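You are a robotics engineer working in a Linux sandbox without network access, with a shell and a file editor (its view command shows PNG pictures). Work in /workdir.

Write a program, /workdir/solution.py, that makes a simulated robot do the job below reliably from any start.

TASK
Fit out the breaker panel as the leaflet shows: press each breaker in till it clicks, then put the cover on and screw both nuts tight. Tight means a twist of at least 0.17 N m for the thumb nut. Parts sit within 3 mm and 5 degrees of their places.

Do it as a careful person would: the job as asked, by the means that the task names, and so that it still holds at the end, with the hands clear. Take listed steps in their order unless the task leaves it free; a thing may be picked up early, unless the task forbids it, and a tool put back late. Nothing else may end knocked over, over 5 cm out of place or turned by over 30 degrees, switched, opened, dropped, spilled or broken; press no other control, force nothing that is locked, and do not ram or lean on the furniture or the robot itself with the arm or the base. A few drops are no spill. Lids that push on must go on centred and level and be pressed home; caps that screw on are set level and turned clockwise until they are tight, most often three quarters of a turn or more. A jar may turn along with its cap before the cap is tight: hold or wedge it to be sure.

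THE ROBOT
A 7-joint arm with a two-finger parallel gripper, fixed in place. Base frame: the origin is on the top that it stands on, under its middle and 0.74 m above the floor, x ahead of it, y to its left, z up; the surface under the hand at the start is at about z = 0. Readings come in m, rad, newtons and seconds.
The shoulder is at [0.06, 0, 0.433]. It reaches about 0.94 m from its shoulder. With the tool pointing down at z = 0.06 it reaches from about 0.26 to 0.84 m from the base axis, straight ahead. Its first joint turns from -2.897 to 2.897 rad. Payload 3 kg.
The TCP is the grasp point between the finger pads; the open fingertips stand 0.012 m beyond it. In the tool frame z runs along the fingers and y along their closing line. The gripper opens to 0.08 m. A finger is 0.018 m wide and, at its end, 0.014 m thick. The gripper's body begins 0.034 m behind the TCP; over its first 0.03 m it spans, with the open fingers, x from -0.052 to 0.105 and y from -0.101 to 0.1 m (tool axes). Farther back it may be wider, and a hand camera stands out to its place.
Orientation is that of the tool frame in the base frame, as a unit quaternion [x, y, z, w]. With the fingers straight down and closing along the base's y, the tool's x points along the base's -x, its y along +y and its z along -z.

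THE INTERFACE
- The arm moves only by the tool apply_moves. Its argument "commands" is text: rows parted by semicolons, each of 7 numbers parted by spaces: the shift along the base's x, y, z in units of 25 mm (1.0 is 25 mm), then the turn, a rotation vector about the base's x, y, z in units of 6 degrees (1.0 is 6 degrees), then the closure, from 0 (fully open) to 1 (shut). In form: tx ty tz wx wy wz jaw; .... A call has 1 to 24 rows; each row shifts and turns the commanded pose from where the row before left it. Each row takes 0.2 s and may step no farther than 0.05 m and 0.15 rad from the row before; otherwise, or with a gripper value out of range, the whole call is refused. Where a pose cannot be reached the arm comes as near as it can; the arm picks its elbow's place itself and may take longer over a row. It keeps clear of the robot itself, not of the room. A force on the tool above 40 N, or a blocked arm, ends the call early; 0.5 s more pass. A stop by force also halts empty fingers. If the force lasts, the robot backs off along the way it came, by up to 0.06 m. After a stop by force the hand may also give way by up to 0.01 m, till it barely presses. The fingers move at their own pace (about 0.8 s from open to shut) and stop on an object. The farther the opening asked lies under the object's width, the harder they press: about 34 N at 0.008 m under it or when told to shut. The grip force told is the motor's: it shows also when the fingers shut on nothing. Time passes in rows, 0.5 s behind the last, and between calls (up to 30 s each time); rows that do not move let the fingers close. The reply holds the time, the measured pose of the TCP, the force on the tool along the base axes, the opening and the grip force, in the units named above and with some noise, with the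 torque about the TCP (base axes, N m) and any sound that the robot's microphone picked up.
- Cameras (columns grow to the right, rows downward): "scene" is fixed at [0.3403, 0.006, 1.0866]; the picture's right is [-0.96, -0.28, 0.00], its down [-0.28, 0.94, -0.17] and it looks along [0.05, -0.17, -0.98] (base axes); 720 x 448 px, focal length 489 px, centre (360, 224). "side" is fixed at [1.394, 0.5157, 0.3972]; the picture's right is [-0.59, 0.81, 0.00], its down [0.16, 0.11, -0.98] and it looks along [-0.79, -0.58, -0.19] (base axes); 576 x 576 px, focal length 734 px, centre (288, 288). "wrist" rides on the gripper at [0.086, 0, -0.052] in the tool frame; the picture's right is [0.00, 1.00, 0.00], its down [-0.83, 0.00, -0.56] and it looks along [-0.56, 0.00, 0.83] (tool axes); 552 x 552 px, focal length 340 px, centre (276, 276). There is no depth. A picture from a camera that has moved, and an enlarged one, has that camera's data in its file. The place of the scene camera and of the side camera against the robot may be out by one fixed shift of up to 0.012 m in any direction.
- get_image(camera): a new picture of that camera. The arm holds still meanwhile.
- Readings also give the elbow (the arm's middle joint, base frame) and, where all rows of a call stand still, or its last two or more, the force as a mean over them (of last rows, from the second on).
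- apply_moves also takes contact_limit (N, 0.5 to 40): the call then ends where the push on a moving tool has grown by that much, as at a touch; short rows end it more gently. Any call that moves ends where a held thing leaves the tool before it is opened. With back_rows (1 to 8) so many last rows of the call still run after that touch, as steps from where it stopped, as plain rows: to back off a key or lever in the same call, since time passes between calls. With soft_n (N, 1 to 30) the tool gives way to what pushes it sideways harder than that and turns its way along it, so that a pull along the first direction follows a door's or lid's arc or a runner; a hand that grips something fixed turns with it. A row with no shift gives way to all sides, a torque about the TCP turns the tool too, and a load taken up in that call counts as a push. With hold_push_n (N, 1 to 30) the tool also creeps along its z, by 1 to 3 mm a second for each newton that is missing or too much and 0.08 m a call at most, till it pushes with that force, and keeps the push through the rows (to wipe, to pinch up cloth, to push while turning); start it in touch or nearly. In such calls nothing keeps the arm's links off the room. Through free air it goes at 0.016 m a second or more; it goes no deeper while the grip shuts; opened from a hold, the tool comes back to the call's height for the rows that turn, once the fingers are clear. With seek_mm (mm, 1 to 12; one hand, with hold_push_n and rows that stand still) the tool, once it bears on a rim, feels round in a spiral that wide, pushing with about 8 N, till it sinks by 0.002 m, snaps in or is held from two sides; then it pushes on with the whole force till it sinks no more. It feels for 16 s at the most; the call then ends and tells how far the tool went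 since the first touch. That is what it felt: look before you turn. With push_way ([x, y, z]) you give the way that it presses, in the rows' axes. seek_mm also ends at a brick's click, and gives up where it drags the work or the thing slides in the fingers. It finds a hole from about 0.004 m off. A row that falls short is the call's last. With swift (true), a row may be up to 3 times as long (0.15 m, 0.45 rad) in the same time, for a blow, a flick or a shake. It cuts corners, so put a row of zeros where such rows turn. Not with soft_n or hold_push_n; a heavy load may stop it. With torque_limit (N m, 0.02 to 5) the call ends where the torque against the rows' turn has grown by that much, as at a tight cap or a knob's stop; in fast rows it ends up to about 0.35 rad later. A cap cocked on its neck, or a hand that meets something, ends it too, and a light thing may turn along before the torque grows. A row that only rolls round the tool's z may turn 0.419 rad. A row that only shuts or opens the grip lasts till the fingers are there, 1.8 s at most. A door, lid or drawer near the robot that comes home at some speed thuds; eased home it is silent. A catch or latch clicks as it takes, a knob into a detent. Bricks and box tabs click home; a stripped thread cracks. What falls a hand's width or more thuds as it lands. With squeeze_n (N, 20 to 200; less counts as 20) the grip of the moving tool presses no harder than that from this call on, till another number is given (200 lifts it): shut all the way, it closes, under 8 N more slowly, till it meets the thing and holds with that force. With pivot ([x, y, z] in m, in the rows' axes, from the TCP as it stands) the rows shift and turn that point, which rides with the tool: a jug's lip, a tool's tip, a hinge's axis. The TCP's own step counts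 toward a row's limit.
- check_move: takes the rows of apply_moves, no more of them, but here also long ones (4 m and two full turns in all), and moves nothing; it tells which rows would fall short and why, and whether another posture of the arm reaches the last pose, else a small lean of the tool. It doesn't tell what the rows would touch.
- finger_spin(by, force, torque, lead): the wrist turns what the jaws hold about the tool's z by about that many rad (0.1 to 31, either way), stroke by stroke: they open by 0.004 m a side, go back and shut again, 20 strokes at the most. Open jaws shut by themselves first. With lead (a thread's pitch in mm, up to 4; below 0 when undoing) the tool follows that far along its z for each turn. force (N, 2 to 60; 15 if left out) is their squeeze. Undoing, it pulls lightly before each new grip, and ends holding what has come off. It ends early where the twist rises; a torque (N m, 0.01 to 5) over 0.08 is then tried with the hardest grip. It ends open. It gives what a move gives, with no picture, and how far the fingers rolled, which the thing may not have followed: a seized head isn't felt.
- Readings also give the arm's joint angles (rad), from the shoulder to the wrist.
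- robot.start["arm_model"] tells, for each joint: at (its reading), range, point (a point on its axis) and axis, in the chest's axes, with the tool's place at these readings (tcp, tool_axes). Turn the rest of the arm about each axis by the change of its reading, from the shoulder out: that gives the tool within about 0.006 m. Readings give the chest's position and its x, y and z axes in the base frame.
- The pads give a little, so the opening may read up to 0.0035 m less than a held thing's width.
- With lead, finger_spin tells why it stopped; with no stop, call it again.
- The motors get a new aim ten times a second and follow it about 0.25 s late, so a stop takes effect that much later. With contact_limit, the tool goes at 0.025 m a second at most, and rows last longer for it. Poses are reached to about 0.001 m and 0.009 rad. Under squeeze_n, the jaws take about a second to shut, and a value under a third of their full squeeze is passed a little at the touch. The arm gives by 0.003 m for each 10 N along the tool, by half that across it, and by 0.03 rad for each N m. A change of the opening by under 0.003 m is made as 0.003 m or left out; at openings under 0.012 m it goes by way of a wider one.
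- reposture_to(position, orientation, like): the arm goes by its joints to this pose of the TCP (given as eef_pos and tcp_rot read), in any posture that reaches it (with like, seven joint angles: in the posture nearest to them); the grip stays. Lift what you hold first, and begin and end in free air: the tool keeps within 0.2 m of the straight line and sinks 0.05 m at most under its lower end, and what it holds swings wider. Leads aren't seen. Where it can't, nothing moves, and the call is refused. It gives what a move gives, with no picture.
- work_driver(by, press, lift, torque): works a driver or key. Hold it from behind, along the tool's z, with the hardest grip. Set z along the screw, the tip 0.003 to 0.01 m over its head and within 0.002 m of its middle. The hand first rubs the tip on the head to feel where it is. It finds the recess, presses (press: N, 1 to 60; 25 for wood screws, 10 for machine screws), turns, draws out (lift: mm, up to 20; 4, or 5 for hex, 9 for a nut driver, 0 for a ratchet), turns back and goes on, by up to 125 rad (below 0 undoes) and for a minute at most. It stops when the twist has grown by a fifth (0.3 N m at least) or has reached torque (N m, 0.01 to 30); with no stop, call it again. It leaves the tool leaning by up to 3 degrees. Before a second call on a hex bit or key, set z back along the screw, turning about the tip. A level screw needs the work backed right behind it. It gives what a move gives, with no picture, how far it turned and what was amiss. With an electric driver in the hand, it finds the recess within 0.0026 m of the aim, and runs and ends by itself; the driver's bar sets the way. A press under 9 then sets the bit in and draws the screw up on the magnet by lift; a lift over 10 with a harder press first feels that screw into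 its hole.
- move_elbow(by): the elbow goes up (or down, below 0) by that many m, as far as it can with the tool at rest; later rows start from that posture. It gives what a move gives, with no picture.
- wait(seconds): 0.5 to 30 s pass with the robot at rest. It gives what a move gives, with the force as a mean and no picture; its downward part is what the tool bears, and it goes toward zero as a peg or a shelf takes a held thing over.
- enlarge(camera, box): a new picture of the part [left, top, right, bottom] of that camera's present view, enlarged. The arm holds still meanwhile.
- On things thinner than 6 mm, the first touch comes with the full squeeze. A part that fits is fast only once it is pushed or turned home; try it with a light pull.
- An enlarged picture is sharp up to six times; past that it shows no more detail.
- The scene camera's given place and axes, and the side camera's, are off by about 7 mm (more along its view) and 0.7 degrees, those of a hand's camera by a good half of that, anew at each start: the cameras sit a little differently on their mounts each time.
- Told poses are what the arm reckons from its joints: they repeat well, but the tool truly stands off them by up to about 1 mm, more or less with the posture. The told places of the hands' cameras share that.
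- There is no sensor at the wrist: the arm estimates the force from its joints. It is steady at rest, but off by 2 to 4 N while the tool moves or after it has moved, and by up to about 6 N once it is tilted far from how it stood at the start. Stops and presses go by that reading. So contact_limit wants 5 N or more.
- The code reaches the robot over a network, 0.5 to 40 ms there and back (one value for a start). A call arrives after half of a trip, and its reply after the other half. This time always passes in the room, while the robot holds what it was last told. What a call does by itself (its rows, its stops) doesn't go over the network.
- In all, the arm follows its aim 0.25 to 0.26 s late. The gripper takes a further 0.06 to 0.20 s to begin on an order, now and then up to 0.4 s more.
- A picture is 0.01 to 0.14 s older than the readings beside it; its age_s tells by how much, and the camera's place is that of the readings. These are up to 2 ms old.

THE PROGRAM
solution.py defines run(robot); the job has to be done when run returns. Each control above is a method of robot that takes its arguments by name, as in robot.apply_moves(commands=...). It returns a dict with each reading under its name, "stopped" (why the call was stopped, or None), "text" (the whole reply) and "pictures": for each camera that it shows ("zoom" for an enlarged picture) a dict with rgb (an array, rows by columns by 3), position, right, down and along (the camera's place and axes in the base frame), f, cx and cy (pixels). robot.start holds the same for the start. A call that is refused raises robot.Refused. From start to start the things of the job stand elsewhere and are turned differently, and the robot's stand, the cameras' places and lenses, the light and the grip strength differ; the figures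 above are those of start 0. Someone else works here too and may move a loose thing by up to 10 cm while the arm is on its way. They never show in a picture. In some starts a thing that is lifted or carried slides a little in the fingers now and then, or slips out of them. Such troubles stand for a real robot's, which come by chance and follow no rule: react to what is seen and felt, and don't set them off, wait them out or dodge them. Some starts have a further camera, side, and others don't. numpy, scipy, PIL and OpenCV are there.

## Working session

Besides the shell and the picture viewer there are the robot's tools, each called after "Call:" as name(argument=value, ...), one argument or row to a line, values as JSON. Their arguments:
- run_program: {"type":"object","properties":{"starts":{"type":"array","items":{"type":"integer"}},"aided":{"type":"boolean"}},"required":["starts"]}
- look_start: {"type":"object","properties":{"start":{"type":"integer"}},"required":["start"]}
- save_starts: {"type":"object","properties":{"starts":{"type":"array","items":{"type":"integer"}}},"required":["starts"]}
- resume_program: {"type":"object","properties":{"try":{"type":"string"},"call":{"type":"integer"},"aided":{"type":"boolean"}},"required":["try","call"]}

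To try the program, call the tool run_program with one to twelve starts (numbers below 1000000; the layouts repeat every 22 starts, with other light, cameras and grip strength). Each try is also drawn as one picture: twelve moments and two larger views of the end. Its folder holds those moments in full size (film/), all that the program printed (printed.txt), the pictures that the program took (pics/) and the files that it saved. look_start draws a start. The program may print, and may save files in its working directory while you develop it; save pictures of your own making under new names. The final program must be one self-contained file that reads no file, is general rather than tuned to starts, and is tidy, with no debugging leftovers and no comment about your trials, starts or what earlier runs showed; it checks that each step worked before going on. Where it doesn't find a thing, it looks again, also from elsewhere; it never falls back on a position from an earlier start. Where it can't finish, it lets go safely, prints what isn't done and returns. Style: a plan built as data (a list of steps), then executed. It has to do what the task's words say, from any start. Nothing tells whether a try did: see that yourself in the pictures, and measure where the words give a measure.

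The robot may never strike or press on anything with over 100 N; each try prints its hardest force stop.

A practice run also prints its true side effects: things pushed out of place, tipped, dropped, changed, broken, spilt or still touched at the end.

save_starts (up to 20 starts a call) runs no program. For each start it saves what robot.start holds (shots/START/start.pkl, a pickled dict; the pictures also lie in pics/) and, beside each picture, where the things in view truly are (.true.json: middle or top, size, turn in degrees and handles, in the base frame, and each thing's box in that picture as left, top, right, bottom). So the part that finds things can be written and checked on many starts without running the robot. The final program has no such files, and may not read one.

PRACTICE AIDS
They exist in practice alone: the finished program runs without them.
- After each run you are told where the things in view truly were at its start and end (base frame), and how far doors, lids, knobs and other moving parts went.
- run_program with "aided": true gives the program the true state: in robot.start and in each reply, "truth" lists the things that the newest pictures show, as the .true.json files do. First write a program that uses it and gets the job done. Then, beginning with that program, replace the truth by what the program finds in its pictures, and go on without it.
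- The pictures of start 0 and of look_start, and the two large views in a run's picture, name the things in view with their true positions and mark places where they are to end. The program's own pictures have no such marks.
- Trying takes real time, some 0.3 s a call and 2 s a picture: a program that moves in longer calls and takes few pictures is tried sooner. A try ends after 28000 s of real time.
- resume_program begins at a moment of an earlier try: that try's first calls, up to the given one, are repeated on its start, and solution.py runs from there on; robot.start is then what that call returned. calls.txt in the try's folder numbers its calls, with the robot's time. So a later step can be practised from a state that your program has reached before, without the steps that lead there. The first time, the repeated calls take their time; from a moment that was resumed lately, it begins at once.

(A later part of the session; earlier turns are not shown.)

```bash
cd /workdir && cat src/l_plan.py src/m_carry.py | grep -v "^\s*dbg("
```

```text
# ---------------------------------------------------------------- choosing grips and places

LIFT = 50 * MM


@dataclass
class Hold:
    """A grip on a part at some pose, with the posture that reaches it."""
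    grip: Grip
    pose: np.ndarray
    cost: float
    joints: np.ndarray = None
    roll: float = 0.0      # of the closing line against the part

    @property
    def tool(self):
        return self.pose @ self.grip.pose @ turn(X, self.roll) if self.roll else self.pose @ self.grip.pose


@dataclass
class Manner:
    """How freely the fingers go round a part."""
    play: float
    margin: float
    fine: bool = False
    rolls: tuple = (0.0,)


EASY = Manner(14 * MM, 2.5 * MM)
MANNERS = [EASY, Manner(11 * MM, 2 * MM, True), Manner(7 * MM, 0.8 * MM, True),
           Manner(14 * MM, 1.5 * MM, True, (-10 * DEG, -5 * DEG, 5 * DEG, 10 * DEG))]


def one_for_each_direction(holds):
    best = {}
    for hold in sorted(holds, key=lambda hold: hold.cost):
        best.setdefault((hold.grip.width, hold.roll, *hold.grip.pose[:3, 1:3].round(2).flat), hold)
    return list(best.values())


def fitting_grips(kind):
    """The grips in which a part goes into its place."""
    if kind == "cover":
        holds = [Hold(grip, np.eye(4), grip.cost + 4 * (1 + grip.pose[2, 2]))
                 for grip in grips(kind) if grip.pose[2, 2] < -0.8]
        return [replace(hold.grip, cost=hold.cost) for along in np.array([0, -7.5, 7.5, -12.5, 12.5]) * MM
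                for hold in one_for_each_direction(hold for hold in holds if abs(hold.tool[0, 3] - along) < MM)]
    if kind == "nut":
        return [grip for grip in grips(kind) if grip.pose[2, 2] < -0.999]
    return [Grip(shift(z=SHOULDER_Z + TIP + 2.5 * MM) @ turn(Z, yaw) @ DOWN, 44 * MM, cost)
            for yaw, cost in ((np.pi, 0), (0, 0.5))]


def standing_grips(choice, rest):
    """Those of the grips in which a part can be set down in this way of lying."""
    return [grip for grip in choice
            if rest[2, :3] @ grip.pose[:3, 2] < -0.3 and lowest(rest @ grip.pose, grip.hand)[0] > 2.5 * MM]


@cache
def turning_grips(kind, way, fine=False):
    return standing_grips(grips(kind, fine), rests(kind)[way])


def righting_grips(kind, way):
    """The best grips that take a part from this way of lying and can stand it upright, or a nut more nearly so."""
    rest, best = rests(kind)[way], {}
    choice = standing_grips(turning_grips(kind, 0 if kind in POLES else way), rest)
    for grip in sorted(choice, key=lambda grip: grip.cost + 2 * grip.pose[2, 2]):
        if grip.width < 70 * MM and rest[2, :3] @ grip.pose[:3, 2] < -0.6:
            best.setdefault(tuple(np.sign(grip.pose[:3, 1].round(1))), grip)
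    return list(best.values())


def lowest(tools, solids):
    points = np.concatenate([corners(solid) for solid in solids])
    tools = np.reshape(tools, (-1, 4, 4))
    return (tools[:, 2, :3] @ points.T).min(1) + tools[:, 2, 3]


def with_room(holds, obstacles, level, margin=EASY.margin):
    """The holds that leave the hand clear, there and on its ways in and out, dearer the tighter they are."""
    clear = []
    for opening in {(hold.grip.width, hold.grip.play) for hold in holds}:
        group = [hold for hold in holds if (hold.grip.width, hold.grip.play) == opening]
        hand, tools = group[0].grip.hand, np.array([hold.tool for hold in group])
        height = lowest(tools, hand) - level
        room = np.where((height > 2.2 * MM) & (tools[:, 2, 2] < -0.3), FAR, 0)
        for before, after, spare in ((np.eye(4), np.eye(4), 0), (np.eye(4), shift(z=-HOVER), 2 * margin),
                                     (np.eye(4), shift(z=-HOVER / 3), 0), (shift(z=LIFT), np.eye(4), margin)):
            some = room > margin
            room[some] = np.minimum(room[some], obstacles.clearance(before @ tools[some] @ after, hand) - spare)
        clear += [replace(hold, cost=hold.cost + 2 * ramp(-gap, -12 * MM, 0) ** 2 + 0.5 * ramp(-low, -5 * MM, -2 * MM))
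                  for hold, gap, low in zip(group, room, height) if gap > margin]
    return sorted(clear, key=lambda hold: hold.cost)


def in_reach(arm, holds, obstacles):
    """The holds that the arm reaches, with their postures, dearer the more awkward those are."""
    if not holds:
        return []
    tools = np.array([hold.tool for hold in holds])
    joints, strain = arm.postures(tools, obstacles, onward=(tools @ shift(z=-HOVER), shift(z=LIFT) @ tools))
    return sorted((replace(hold, cost=hold.cost + extra, joints=posture)
                   for hold, posture, extra in zip(holds, joints, strain) if np.isfinite(extra)), key=lambda hold: hold.cost)


def holds_on(arm, bench, part, choice, manner):
    """How the part can be taken where it lies: the best hold for each direction of the hand."""
    holds = [Hold(replace(grip, play=manner.play), part.pose, grip.cost + 10 * abs(roll), roll=roll)
             for grip in choice for roll in manner.rolls
             if part.pose[2, :3] @ grip.pose[:3, 2] < -0.55 and not (roll and grip.width + manner.play > FULL_GAP)]
    spare = arm.spare_reach(np.reshape([hold.tool for hold in holds], (-1, 4, 4)))
    holds = [replace(hold, cost=hold.cost + 2 * ramp(-reach, -20 * MM, 0))
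             for hold, reach in zip(holds, spare) if reach > 2.5 * MM]
    holds = with_room(holds, bench.obstacles(part, table=False), bench.level, manner.margin)
    holds = [hold for hold in holds if not any(near(hold.tool, miss, 5 * MM, 8 * DEG) for miss in bench.misses)]
    return in_reach(arm, one_for_each_direction(holds), bench.obstacles(part))


def grips_for_seat(arm, bench, kind, seat):
    """The fitting grips in which the arm reaches this seat, dearer the more awkward they are there."""
    if kind == "nut":
        return fitting_grips(kind)
    obstacles = bench.obstacles(*bench.loose(kind))
    holds = [Hold(grip, bench.panel @ seat, grip.cost) for grip in fitting_grips(kind)]
    holds = [hold for hold in holds if obstacles.clearance(hold.tool, hold.grip.hand)[0] > 1.5 * MM]
    return [replace(hold.grip, cost=hold.cost) for hold in in_reach(arm, holds, obstacles)]


def free_spots(arm, bench, part, shun=None):
    """Roomy places well inside the table, apart from each other, that the arm reaches with ease."""
    grid = carry(bench.panel, [(x, y, 0.012) for x in np.arange(-0.36, 0.2, 0.015) for y in np.arange(-0.36, 0.2, 0.015)])
    grid = grid[bench.depth(grid) > 0.07]
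    obstacles = bench.obstacles(part, table=False)
    room = np.minimum(*(obstacles.distances(grid + rise * Z).min(1) for rise in (0, 0.04)))
    radius = np.linalg.norm(grid[:, :2] - arm.points[0][:2], axis=1)
    cost = 40 * np.maximum(0.14 - room, 0) + 10 * np.maximum(np.abs(radius - 0.5) - 0.08, 0)
    cost += np.linalg.norm(grid - part.middle, axis=1) + 25 * np.maximum(BRINK - bench.depth(grid), 0)
    cost[room < (0.04 if part.kind == "nut" else 0.062)] = np.inf
    if shun is not None:
        cost[np.linalg.norm(grid - shun, axis=1) < 0.17] = np.inf
    spots = []
    while len(spots) < 8 and np.isfinite(cost.min()):
        spots.append((shift(*grid[cost.argmin(), :2], bench.level), cost.min()))
        cost[np.linalg.norm(grid - grid[cost.argmin()], axis=1) < 0.05] = np.inf
    return spots


def best_set_down(arm, bench, part, picks, rest, onward, shun=None):
    """The best pair of holds that puts the part down in that rest where one of the onward grips can take it."""
    things, obstacles = bench.obstacles(part, table=False), bench.obstacles(part)
    picks = [pick for pick in picks if standing_grips([pick.grip], rest)][:6]
    if not picks or not onward:
        return None
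    poses = [(spot @ turn(Z, yaw * DEG) @ rest, cost)
             for spot, cost in free_spots(arm, bench, part, shun) for yaw in range(0, 360, 20)]
    takes = with_room([Hold(grip, pose, cost + grip.cost) for pose, cost in poses for grip in onward], things, bench.level)
    takes = list({id(hold.pose): hold for hold in reversed(in_reach(arm, takes[:160], obstacles))}.values())
    pick_of = {id(pick.grip): pick for pick in picks}
    puts = with_room([Hold(pick.grip, take.pose, pick.cost + take.cost + 0.5 * apart(pick.pose, take.pose)[1])
                      for pick in picks for take in takes], things, bench.level)
    for first in range(0, min(len(puts), 450), 150):
        reached = in_reach(arm, puts[first:first + 150], obstacles)
        if reached:
            put = min(reached, key=lambda put: put.cost + 0.15 * np.abs(put.joints - pick_of[id(put.grip)].joints).sum())
            return pick_of[id(put.grip)], put
    return None


def plan_shift(arm, bench, part, onward, manner, upright, shun=None):
    """A pick and a set-down, either upright for one of the onward grips or lying where it can be stood up; or None."""
    ways = rests(part.kind)
    lying = sorted(range(1, len(ways)), key=lambda way: -ways[way][2, :3] @ part.pose[2, :3])[:3]
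    if part.kind == "nut":
        lying = [way for way in range(1, len(ways) - 1) if ways[way][2, 2] > part.pose[2, 2] + 0.3] + [len(ways) - 1]
    for way in [0] if upright else lying:
        picks = holds_on(arm, bench, part, turning_grips(part.kind, way, manner.fine), manner)
        after = righting_grips(part.kind, way) if way else onward
        if picks and way and part.kind in POLES:
            after = [grip for grip in after
                     if best_set_down(arm, bench, part, [replace(picks[0], grip=grip)], ways[0], onward, shun)]
        plan = best_set_down(arm, bench, part, picks, ways[way], after, shun)
        if plan:
            return plan
    return None


def clear_away(arm, bench, others):
    """One of these parts, each given with a place to be shunned, with its hold and its set-down; or None."""
    for manner, (other, place), upright in product(MANNERS, others, (True, False)):
        plan = other.kind != "cover" and plan_shift(arm, bench, other, fitting_grips(other.kind), manner, upright, place)
        if plan:
            return other, *plan
    return None


def free_slides(bench, part):
    """The level shifts by which a part can be slid without meeting anything or nearing the table's edge."""
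    slides = np.array([[shift(length * np.cos(angle), length * np.sin(angle)) for length in np.arange(0, 85, 6) * MM]
                       for angle in np.arange(16) * np.pi / 8])
    things = bench.obstacles(part, table=False)
    room = things.clearance(shift(z=10 * MM) @ slides @ part.pose, part.shape.hull).reshape(16, -1)
    inside = bench.depth(slides[..., :3, 3] + part.middle)
    free = np.minimum.accumulate((room > min(room[0, 0] - MM, MM)) & (inside > min(inside[0, 0] - MM, 0.06)), axis=1)
    return slides[:, 2::2][free[:, 2::2]]


def fingertips(part, tool):
    """The shut fingertips at this pose of the tool, as a grip on a part; dearer the more they lean."""
    return Grip(inverse(part.pose) @ tool, 0, np.arccos(min(-tool[2, 2], 1)) / (20 * DEG), 0)


def plan_drag(arm, bench, part, manner):
    """A hold of the shut fingertips on a lying part, and the shift that brings it to where it can be taken; or None."""
    things, obstacles, body = bench.obstacles(part, table=False), bench.obstacles(part), part.shape.hull[0]
    axis = np.abs(part.pose[2, :3]).argmax()
    if abs(part.pose[2, axis]) < 0.9 or part.kind == "cover" or part.kind in POLES and part.pose[2, 2] > 0.9:
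        return None
    top = carry(part.pose, body.mean(0)) + (body[1, axis] - body[0, axis]) / 2 / abs(part.pose[2, axis]) * Z
    tips = [fingertips(part, flat(*top[:2], yaw * DEG, top[2] + TIP) @ DOWN @ turn(Y, lean * DEG))
            for yaw in range(0, 360, 15) for lean in (0, -15, 15)]
    touches = in_reach(arm, with_room([Hold(tip, part.pose, tip.cost) for tip in tips], things, bench.level), obstacles)
    choice = {id(grip): replace(grip, play=manner.play) for way in range(len(rests(part.kind)))
              for grip in turning_grips(part.kind, way, manner.fine) if part.pose[2, :3] @ grip.pose[:3, 2] < -0.8}
    ends = with_room([Hold(grip, slide @ part.pose, grip.cost + 10 * np.linalg.norm(slide[:3, 3]))
                      for slide in free_slides(bench, part) for grip in choice.values()], things, bench.level, manner.margin)
    for end, touch in product(in_reach(arm, ends[:200], obstacles), touches):
        track = [between(part.pose, end.pose, share) @ touch.grip.pose for share in (0.25, 0.5, 0.75, 1)]
        if things.clearance(track, touch.grip.hand).min() > EASY.margin:
            return touch, end.pose @ inverse(part.pose)
    return None


def plan_topple(arm, bench, part):
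    """A hold of the shut fingertips behind a nut on its rim, and the shift that tips it onto its collar; or None."""
    if part.kind != "nut" or abs(part.pose[2, 2]) > 0.3:
        return None
    way, things = -unit(part.pose[:3, 2] * [1, 1, 0]), bench.obstacles(part, table=False)
    spot = np.r_[carry(part.pose, (0, 0, NUT_HEIGHT + 7 * MM))[:2], bench.level + 19 * MM]
    landing = shift(*spot + 23 * MM * way - 10 * MM * Z)
    if things.clearance(landing, NUT.hull)[0] < -3 * MM or bench.depth(landing[:3, 3]) < 0.04:
        return None
    ends, push = np.array(list(product((-6.5 * MM, 6.5 * MM), (-14 * MM, 14 * MM), [TIP]))), shift(*20 * MM * way)
    tools = [turn(Z, yaw * DEG) @ DOWN @ turn(Y, lean * DEG) for yaw in range(0, 360, 10) for lean in range(-30, 31, 5)]
    tips = [fingertips(part, shift(*spot - max(carry(tool, ends), key=way.dot)) @ tool) for tool in tools]
    pushed = with_room([Hold(tip, push @ part.pose, tip.cost) for tip in tips], things, bench.level)
    touches = with_room([replace(hold, pose=part.pose) for hold in pushed], bench.obstacles(table=False), bench.level)
    touches = in_reach(arm, touches[:100], bench.obstacles(part))
    return (touches[0], push) if touches else None


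def next_move(arm, bench, parts, choice):
    """The part to take next and its hold; with a set-down, if it has to be shifted or is a neighbour in the way."""
    for manner in MANNERS:
        for part in parts:
            holds = holds_on(arm, bench, part, choice, manner)
            if holds:
                return part, holds[0], None
        for upright, part in product((True, False), parts):
            plan = part.kind != "cover" and plan_shift(arm, bench, part, choice, manner, upright)
            if plan:
                return part, *plan
    pairs = [(np.linalg.norm(other.middle - part.middle), other, part.middle) for part in parts for other in bench.parts
             if other not in parts and not other.fitted]
    return clear_away(arm, bench, [pair[1:] for pair in sorted(pairs, key=lambda pair: pair[0]) if pair[0] < 0.15])


# ---------------------------------------------------------------- taking and setting down

def posture_near(hand, tool, joints):
    return hand.arm.solve(tool, joints, 30, 0)[0][0]


def in_fingers(view, shape, expected, downs):
    """A held part's pose in a view told in the tool's frame; it may have turned and slid in one of these directions."""

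    def tried(start, slack, reach):
        return fit([view], shape, start, slack * np.repeat([MM, DEG], 3), reach=reach, pivot=np.zeros(3))

    def merit(result):
        slid, turned = apart(result.pose @ inverse(expected), np.eye(4))
        return (result.support - 0.4) * result.points ** 0.5 * (1 - 8 * slid - 0.6 * turned)

    kept = tried(expected, np.array([2, 0.5, 2, 1, 2, 1]), 1.7 * MM)
    if kept.support > 0.85:
        return kept
    slides = {tuple(np.round(down[::2] * length / 2) * 2 * MM) for down in downs for length in (-2, 0, 4, 8, 12, 17, 22)}
    moved = max((tried(shift(x, 0, z) @ turn(Y, angle * DEG) @ expected, np.array([4, 0.7, 4, 1.5, 5, 1.5]), 3 * MM)
                 for x, z in slides for angle in (-14, -7, 0, 7, 14)), key=merit)
    return moved if merit(moved) > merit(kept) + 1 else kept


def regard_load(hand):
    """Look at what is held and bring its place in the fingers up to date."""
    view, load = hand.look(), hand.load
    found = in_fingers(view.within(hand.pose), load.part.shape, load.pose, (-hand.pose[2, :3], -load.taken.tool[2, :3]))
    if found.support < 0.45:
        raise Trouble(f"the {load.part.kind} part can't be made out between the fingers")
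    load.pose = found.pose
    return view


def way_up(hand, bench):
    """The shift, straight up if it may be, that takes the held part clear of its neighbours and the table's edge."""
    load, obstacles = hand.load, bench.obstacles(hand.load.part)
    slants = [np.zeros(2)] + [slope * turn(Z, yaw * DEG)[:2, 0] for slope in (0.3, 0.7) for yaw in range(0, 360, 45)]
    choice = []
    for slant in slants:
        shifts = np.array([shift(*slant * rise, rise) for rise in np.arange(5, 125, 5) * MM])
        room = np.minimum(obstacles.clearance(shifts @ hand.pose, load.part.shape.hull, load.pose),
                          obstacles.clearance(shifts @ hand.pose, PALM + fingers(hand.gap)))
        end = min(np.flatnonzero((room > LOAD_ROOM) & (shifts[:, 2, 3] > LIFT - MM)), default=len(shifts) - 1)
        least, depth = room[:end + 1].min(), bench.depth(carry(shifts[end], load.part.middle))
        merit = min(least, -1 * MM) - 2 * MM * np.linalg.norm(slant) + 0.06 * min(depth, 0.1) * (least > 2 * MM)
        choice.append((merit, shifts[end]))
    return best_of(choice)[1]


def still_there(hand, bench, part):
    """Whether a picture from here shows the part; its edges alone will do if it has just been rechecked."""
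    view, rechecked, slack = hand.look(), part.rechecked, leeway(2 * MM, 1 * DEG, 1 * MM)
    part.rechecked = False
    if rechecked and fit([view], part.shape, part.pose, slack, bench.blinds(part), 2 * MM).support > 0.4:
        return True
    observe(hand, bench, view)
    return part.seen == bench.pictures and not (part.kind == "nut" and upside_down([view], part.pose, bench.blinds(part)))


def pick(hand, bench, part, hold):
    """Take and lift the part, unless a look from close by shows that the hold no longer suits."""
    grip = hold.grip
    hand.open(grip.opening)
    hand.travel(posture_near(hand, hold.tool @ shift(z=-HOVER), hold.joints), bench.obstacles())
    if not still_there(hand, bench, part):
        look_again(hand, bench, part)
        return False
    tool, things = replace(hold, pose=part.pose).tool, bench.obstacles(part, table=False)
    if not near(part.pose, hold.pose, 4 * MM, 5 * DEG) or things.clearance(tool, grip.hand)[0] < 0:
        return False
    hand.move(tool @ shift(z=-HOVER))
    bench.misses.append(hold.tool)
    if hand.move(tool, 5 * MM, contact_limit=10):
        hand.move(tool @ shift(z=-HOVER))
        raise Lost(part, "was not reached, as the hand met something")
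    hand.shut()
    if not -4 * MM < hand.gap - grip.width < 2 * MM + 25 * MM * abs(hold.roll):
        hand.open(grip.opening)
        hand.move(tool @ shift(z=-HOVER))
        raise Lost(part, "is not between the fingers")
    hand.load = Load(part, inverse(grip.pose), Hold(grip, part.pose, hold.cost, hand.joints))
    if part.kind == "cover" and not bench.cover_rest:
        bench.cover_rest = [(part.pose, [COVER_REST])]
    lift = way_up(hand, bench)
    if hand.move(lift @ tool, stride=8 * MM):
        hand.lower(tool, 3 * MM)
        hand.open(grip.opening)
        raise Lost(part, "does not come up")
    bench.misses.clear()
    regard_load(hand)
    return True


def let_go(hand):
    load = hand.load
    hand.ease()
    load.part.pose = hand.pose @ load.pose
    hand.open(load.taken.grip.opening)


def put(hand, bench, hold):
    """Set the held part down."""
    part, taken = hand.load.part, hand.load.taken.pose
    hand.travel(posture_near(hand, shift(z=LIFT) @ hold.tool, hold.joints), bench.obstacles(part), bench.depth)
    with suppress(Trouble):
        regard_load(hand)
    tool = hold.pose @ inverse(hand.load.pose)
    hand.move(shift(z=LIFT) @ tool)
    if hand.lower(shift(z=5 * MM) @ tool, 4 * MM) > 6 * MM:
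        bench.bumps.append((levelled(hold.pose), [box(-30, 30, -30, 30, 0, 50)]))
        raise Trouble(f"something is in the way of setting the {part.kind} part down")
    hand.move(shift(z=-2.5 * MM) @ tool, 1.5 * MM, contact_limit=5)
    let_go(hand)
    part.pose, part.astray = hold.pose, part.astray and hold.pose is taken
    hand.move(hand.pose @ shift(z=-HOVER))
    if part.astray or part.kind == "nut" and hold.pose[2, 2] < 0.99:
        look_again(hand, bench, part)
        return
    observe(hand, bench, hand.look())


def put_back(hand, bench):
    """Set the held part on a free spot if it can stand there in this grip, or else where it came from."""
    part, taken = hand.load.part, hand.load.taken
    kind = part.kind
    plan = kind != "cover" and best_set_down(hand.arm, bench, part, [taken], rests(kind)[0], fitting_grips(kind))
    put(hand, bench, plan[1] if plan else taken)


def nudge(hand, bench, part):
    """With the shut fingertips, tip over a part that offers no grip, or press on it and draw it to a roomier place."""
    tipping = plan_topple(hand.arm, bench, part)
    plan = tipping or next(filter(None, (plan_drag(hand.arm, bench, part, manner) for manner in MANNERS[:3])), None)
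    bench.misses.clear()
    if not plan:
        raise Lost(part, "offers no grip within reach")
    touch, way = plan
    hand.open(0)
    hand.travel(posture_near(hand, shift(z=LIFT) @ touch.tool, touch.joints), bench.obstacles())
    if tipping:
        if hand.lower(touch.tool, 3 * MM) < 2 * MM:
            hand.move(way @ touch.tool, 2 * MM, contact_limit=10)
    elif abs(hand.lower(shift(z=-6 * MM) @ touch.tool, 3 * MM) - 6 * MM) < 5 * MM:
        hand.move(way @ hand.pose, 2 * MM, hold_push_n=8)
    hand.move(shift(z=LIFT) @ hand.pose)
    look_again(hand, bench, part)


def fetch(hand, bench, kind, seat):
    """Get a part of this kind into the hand, held so that it can go into its seat."""
    choice, place = grips_for_seat(hand.arm, bench, kind, seat), carry(bench.panel, seat[:3, 3])
    if not choice:
        raise Trouble("its place is out of reach")
    take_stock(hand, bench)
    for _ in range(12):
        if not bench.loose(kind):
            raise Trouble(f"no loose {kind} part was found")
        intruders = bench.intruders()
        parts = sorted(intruders or bench.loose(kind), key=lambda part: np.linalg.norm(part.middle - place))
        if parts[0].kind == kind:
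            move = next_move(hand.arm, bench, [part for part in parts if part.kind == kind], choice)
        else:
            move = clear_away(hand.arm, bench, [(parts[0], None)])
        if move is None:
            nudge(hand, bench, parts[0])
            continue
        part, hold, set_down = move
        if pick(hand, bench, part, hold):
            if set_down is None:
                return part
            put(hand, bench, set_down)
    raise Trouble(f"the {kind} part could not be taken up")
```

```bash
cd /workdir && cat src/n_fit.py
```

```text
# ---------------------------------------------------------------- fitting the parts

TWIST = 0.32      # N m asked of a thumb nut; it counts as tight from about half of that


def go_over(hand, bench, seats, held, rise):
    """Bring the tool, which holds a part at that pose, over the seat that suits the arm best; gives that seat."""
    obstacles = bench.obstacles(hand.load and hand.load.part)
    tools = np.array([bench.panel @ seat @ inverse(held) for seat in seats])
    joints, strain = hand.arm.postures(tools, obstacles, onward=[shift(z=rise) @ tools])
    best = np.argmin(strain + 0.2 * np.abs(joints[:, 6] - hand.joints[6]))
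    if not np.isfinite(strain[best]):
        raise Trouble("its place is out of reach in this grip")
    hand.travel(posture_near(hand, shift(z=rise) @ tools[best], joints[best]), obstacles, bench.depth)
    bench.sighted = bench.panel
    return seats[best]


def line_up(hand, bench, seat, rise):
    """Bring the held part over its seat, by a fresh picture of it and the panel; gives the tool's pose at the seat."""
    view, part = regard_load(hand), hand.load.part
    blinds = [*bench.blinds(part)[2:], (hand.pose @ hand.load.pose, part.shape.solids)]
    found = fit([view], PANEL, bench.panel, leeway(1.5 * MM, 0.15 * DEG, 0.6 * MM, 0.05 * DEG), blinds, 2 * MM)
    dbg('  panel', found.support, found.points, mm(inverse(bench.panel) @ found.pose))
    if found.support > 0.8 and found.points > 100:
        bench.sighted = found.pose
    tool = bench.sighted @ seat @ inverse(hand.load.pose)
    hand.lower(shift(z=rise) @ tool, 5 * MM)
    return tool


def height_over(hand, tool):
    return hand.pose[2, 3] - tool[2, 3]


def sits(part, goal):
    """Whether a part is within 3 mm of its place all over."""
    hull = part.shape.hull
    outline = [(0, 0, 0), (0, 0, 0.04)] if part.kind == "nut" else corners([np.min(hull, (0, 1)), np.max(hull, (0, 1))])
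    return np.linalg.norm(carry(part.pose, outline) - carry(goal, outline), axis=1).max() < 3 * MM


def seen_seated(views, bench, part, goal):
    """Whether the pictures show the part in its place."""
    blinds, spin = bench.blinds(part), 1e-3 if part.kind == "nut" else 3 * DEG
    slack = leeway(3 * MM, spin, 5 * MM, spin)
    free = search(views, part.shape, goal, slack, blinds, (4,))
    exact = fit(views, part.shape, goal, slack / 6, blinds, 2 * MM)
    dbg('after', part.kind, 'v', _count[0], free.support, free.points, mm(inverse(goal) @ free.pose), 'exact', exact.support, mm(inverse(goal) @ exact.pose))
    found = exact if exact.support > free.support - 0.08 else free
    return found.support > 0.5 and sits(replace(part, pose=found.pose), goal)


def confirm(hand, bench, part, seat):
    """Rise with open fingers and make sure, from there or else from several sides, that the part sits in its place."""
    part.pose = goal = bench.panel @ seat
    hand.move(shift(z=HOVER) @ hand.pose, contact_limit=10)
    views = [hand.look()]
    while not seen_seated(views, bench, part, goal):
        view = len(views) < 3 and go_and_look(hand, bench, part.middle, 0.3 if part.kind == "cover" else 0.2, unlike=views)
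        if not view:
            raise Lost(part, "is not seen to sit in its place")
        views.append(view)
    if part.kind in POLES and not hand.latched:
        raise Lost(part, "was heard to come loose")
    part.fitted = True


def press_in(hand, bench, seat):
    """Lower the held breaker beside its neighbour and press it onto its stab; tells whether it clicked."""
    hand.latched = False
    tool = line_up(hand, bench, seat @ shift(1.2 * MM * (seat[0, 3] < 3 * PITCH)), 80 * MM)
    if hand.lower(shift(z=16 * MM) @ tool, 5 * MM) > 3 * MM:
        return False
    tool = line_up(hand, bench, seat, 13 * MM)
    hand.move(shift(z=-1 * MM) @ tool, 3 * MM, contact_limit=8)
    dbg('  touch', height_over(hand, tool) / MM, hand.force)
    for _ in range(14):
        if hand.latched or height_over(hand, tool) > 4 * MM and hand.force[2] > 10:
            break
        if hand.send([np.r_[-1.5 * MM * Z, 0, 0, 0], np.zeros(6)]):
            break
    dbg('  pressed', hand.latched, height_over(hand, tool) / MM, hand.force)
    return hand.latched


def fit_breaker(hand, bench, colour, seat):
    part = fetch(hand, bench, colour, seat)
    go_over(hand, bench, [seat], hand.load.pose, 95 * MM)
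    for aside in (0, 0.6 * MM, -0.6 * MM):
        if press_in(hand, bench, seat @ shift(aside)):
            let_go(hand)
            return confirm(hand, bench, part, seat)
        hand.move(shift(z=80 * MM) @ bench.panel @ seat @ inverse(hand.load.pose), 8 * MM)
    raise Trouble("the breaker did not click in")


def fit_cover(hand, bench, seat):
    """Lower the cover over the studs and the breakers onto the rim, a little to one side wherever it catches."""
    part = bench.part_in(seat)
    if part and sits(part, bench.panel @ seat):
        part.pose, part.fitted = bench.panel @ seat, True
        return
    part = fetch(hand, bench, "cover", seat)
    go_over(hand, bench, [seat], hand.load.pose, 38 * MM)
    line_up(hand, bench, seat, 26 * MM)
    for x, y in ((0, 0), (0, 0), (0, 1), (1, 0), (-1, 0), (0, -1), (1, 1), (-1, 1), (1, -1), (-1, -1), (0, 0)):
        tool = line_up(hand, bench, seat @ shift(x * MM, y * MM), 18 * MM)
        hand.move(shift(z=5 * MM) @ tool, 1 * MM, contact_limit=5)
        dbg('  lowered', x, y, height_over(hand, tool) / MM, hand.force)
        if height_over(hand, tool) < 8 * MM:
            break
        hand.move(shift(z=7 * MM) @ hand.pose, 3 * MM)
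    hand.lower(shift(z=-2 * MM) @ tool, 1.5 * MM)
    dbg('  laid', height_over(hand, tool) / MM, hand.force)
    let_go(hand)
    confirm(hand, bench, part, seat)


def all_round(seat):
    return [seat @ turn(Z, yaw * DEG) for yaw in range(0, 360, 30)]


def start_nut(hand, bench, seat):
    """Set a nut on the tip of its stud, and keep hold of it."""
    nut = fetch(hand, bench, "nut", seat)
    seat = go_over(hand, bench, all_round(seat), hand.load.pose, 38 * MM)
    line_up(hand, bench, seat, 20 * MM)
    for _ in range(3):
        tool = line_up(hand, bench, seat, 15 * MM)
        hand.move(shift(z=-2 * MM) @ tool, 1.5 * MM, contact_limit=5)
        dbg('  nut touch', height_over(hand, tool) / MM, hand.force, mm(inverse(tool) @ hand.pose))
        if height_over(hand, tool) > 9 * MM:
            hand.send([np.zeros(6)] * 3, hold_push_n=6, seek_mm=3)
            dbg('  nut sought', height_over(hand, tool) / MM, hand.force, mm(inverse(tool) @ hand.pose))
        if height_over(hand, tool) < 9 * MM:
            nut.pose, nut.fitted, hand.load = bench.panel @ seat, True, None
            return nut
        hand.move(shift(z=10 * MM) @ hand.pose, 3 * MM)
    raise Trouble("the nut does not go onto its stud")


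def spin(hand, **options):
    """Turn a nut clockwise; tells whether its twist rose to the torque asked."""
    stopped = hand.note(hand.robot.finger_spin(lead=1, **options))
    hand.closure = 1 - hand.gap / FULL_GAP
    return "twist" in (stopped or "")


def close_in(hand, stud):
    """Set the open fingers square round the nut on a stud; gives the nut's height on it, or None if it isn't seen."""
    height = np.clip(height_over(hand, stud) - NUT_GRIP, 0, 5 * MM)
    found = search([hand.look()], NUT, stud @ shift(z=height), leeway(1 * MM, 1e-3, 6 * MM), (), (3,))
    dbg('  nut at', _count[0], found.support, mm(inverse(stud) @ found.pose))
    if found.support < 0.6 or np.linalg.norm((found.pose - stud)[:2, 3]) > 3 * MM:
        return None
    hand.lower(flat(*found.pose[:2, 3], heading(-hand.pose[:3, 0]), found.pose[2, 3] + NUT_GRIP) @ DOWN, 4 * MM)
    return found.pose[2, 3] - stud[2, 3]


def fit_nut(hand, bench, seat):
    """Run a nut down its stud and twist it tight."""
    nut = bench.part_in(seat)
    if nut:
        nut.fitted = True
        hand.open(2 * NUT_RADIUS + 12 * MM)
        go_over(hand, bench, all_round(seat), inverse(shift(z=NUT_GRIP) @ DOWN), 55 * MM)
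        if close_in(hand, bench.panel @ seat) is None:
            raise Lost(nut, "is not on its stud")
    nut = nut or start_nut(hand, bench, seat)
    for _ in range(9):
        stiff = spin(hand, by=12, force=20, torque=0.1)
        height = close_in(hand, bench.panel @ seat)
        if height is None:
            raise Trouble("the nut is not seen on its stud")
        if (stiff or height < 0.8 * MM) and spin(hand, by=3, force=60, torque=TWIST):
            if height > 2.5 * MM:
                raise Trouble("the nut jams before it is down")
            return confirm(hand, bench, nut, seat)
    raise Trouble("the nut does not get tight")
```

```bash
cd /workdir && cp -r src dev/src_v058 && grep -nE "dbg|pickle|open\(|truth|_count|TODO|trial|start [0-9]" solution.py | grep -v "hand.open\|def open" ; sed -n 1,60p solution.py; grep -n "#" solution.py | cut -c1-170 | head -90
```

```text
"""Fit out the breaker panel: press in six breakers, put the cover on, tighten two thumb nuts.

Lengths are metres and poses are 4 x 4 matrices. The wrist camera is calibrated on the panel,
every part is located by fitting an edge model of it to pictures, and every hand pose is checked
against a box model of the table top and a model of the arm before the arm goes there.
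"""
import re
from contextlib import suppress
from copy import copy
from dataclasses import dataclass, replace
from functools import cache, cached_property
from itertools import combinations, product

import cv2
import numpy as np
from scipy.sparse.csgraph import dijkstra
from scipy.spatial import ConvexHull
from scipy.spatial.transform import Rotation

MM = 0.001
DEG = np.pi / 180
X, Y, Z = np.eye(3)


class Trouble(Exception):
    """A step did not work."""


class Lost(Trouble):
    """A part is no longer known to be at the pose that it still has."""

    def __init__(self, part, how):
        super().__init__(f"the {part.kind} part {how}")
        self.part = part


# ---------------------------------------------------------------- poses

def unit(v):
    return np.asarray(v, float) / np.linalg.norm(v)


def frame(position=(0, 0, 0), axes=None):
    pose = np.eye(4)
    pose[:3, 3] = position
    if axes is not None:
        pose[:3, :3] = axes
    return pose


def shift(x=0.0, y=0.0, z=0.0):
    return frame((x, y, z))


def turn(axis, angle):
    return frame(axes=Rotation.from_rotvec(np.asarray(axis, float) * angle).as_matrix())


def twist(six):
    """The pose made of a shift and a rotation vector."""
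37:# ---------------------------------------------------------------- poses
105:# ---------------------------------------------------------------- the kit (figures in mm)
140:    edges: list                                  # what shows in a picture
141:    solids: list                                 # what hides edges
142:    hull: list                                   # what the hand keeps clear of
143:    rounded: int = 0                             # so many of the first edges are not sharp
164:NUT_GRIP = 15.5 * MM     # the TCP over the foot of a nut that is turned
244:# ---------------------------------------------------------------- pictures and edge fitting
278:        # Lightness, red against blue, and green against both: a colour cast only shifts these.
290:        bounce = 0.17 * ramp(-light, -4.3, -3.8)      # a face in the shade takes on the table's colour
359:    # Where a rounded edge is not an outline, its place in the picture depends on the light.
390:    support: float = 0.0     # share of the visible model edges that the picture confirms
471:# ---------------------------------------------------------------- finding things
560:# ---------------------------------------------------------------- clearances and the arm's geometry
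562:FAR = 40 * MM            # clearances are not told apart beyond this
564:TIP = 12 * MM            # the fingertips beyond the TCP
566:DOWN = turn(Y, np.pi)    # fingers straight down, the camera on the base's -x side
571:FIXTURES = [box(-1500, 1500, -1500, 1500, -100, 0), box(-1500, 1500, -1500, 1500, 930, 1000),     # table, cameras
572:            box(-210, 152, -122, 236, 0, 103), box(-100, 138, -100, 100, 100, 245),                # pedestal, foot
573:            box(-15, 135, -75, 75, 245, 500), POLE]                                                # column, pole
637:        self.low[3] = 0.62      # short of the outstretched elbow
742:# ---------------------------------------------------------------- moving and looking
744:HOVER = 75 * MM          # this far back from a grip, the wrist camera looks right at it
745:ROOM = 25 * MM           # kept round the arm on its longer ways
746:LOAD_ROOM = 12 * MM      # and round what it carries
747:BRINK = 0.18             # a part that falls farther inside the table's edge than this stays on the table
748:GIVE = 0.22 * MM         # for each newton of a push: less than the arm gives, so that easing off never pulls
754:    pose: np.ndarray     # in the tool's frame
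755:    taken: object        # the hold by which it was picked up
765:        self.mount = np.eye(4)      # the wrist camera's true place against its told one
766:        self.cast = np.zeros(3)     # and the tint that it gives to grey
769:        self.latched = False        # a catch was heard to take, and not to let go since
772:        self.bias = shift(*self.pose[:3, 3] - told[:3, 3])      # between the camera's told place and the tool's
866:        if self.load:      # is carried low and well inside the table, as it may fall
939:# ---------------------------------------------------------------- grips
943:    pose: np.ndarray     # of the tool, in the part's frame
1002:# ---------------------------------------------------------------- finding and following the loose parts
1262:    if kind == "nut":      # is round, and taken to be tipped about its y as in its rests
1279:# ---------------------------------------------------------------- what is known of the table
1285:    quality: float = 0.0       # of the sighting that gave the pose
1286:    seen: int = 0              # the number of the last picture that showed it
1287:    doubts: int = 0            # pictures since then that should have shown it
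1289:    astray: bool = False       # it does not lie flat on the table, so one picture does not tell its pose
1290:    rechecked: bool = False    # it was sought afresh just now, and found where it was believed to be
1306:        self.sighted = self.panel        # the panel as the wrist camera sees it from the arm's present posture
1308:        self.cover_rest = []             # the block under the cover, once the cover is off it
1309:        self.bumps = []                  # where something unseen was felt
1310:        self.misses = []                 # poses of the tool at which a grip has just failed
1313:        self.edges = None                # of the table, as the equations of lines
1504:# ---------------------------------------------------------------- getting to know the table
1506:STEEP, SLANT = (17, 34), (-15, -5)      # leans of the hand, in degrees, for a look from above and from the side
1508:                  (0.2, 0, 0.6), (0.36, 0.1, 0.45)]      # behind it and over the shoulder to the front
1681:# ---------------------------------------------------------------- choosing grips and places
1693:    roll: float = 0.0      # of the closing line against the part
1949:# ---------------------------------------------------------------- taking and setting down
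2125:# ---------------------------------------------------------------- fitting the parts
2127:TWIST = 0.32      # N m asked of a thumb nut; it counts as tight from about half of that
2298:# ---------------------------------------------------------------- the plan
2328:ATTEMPTS = 14      # for each step
```

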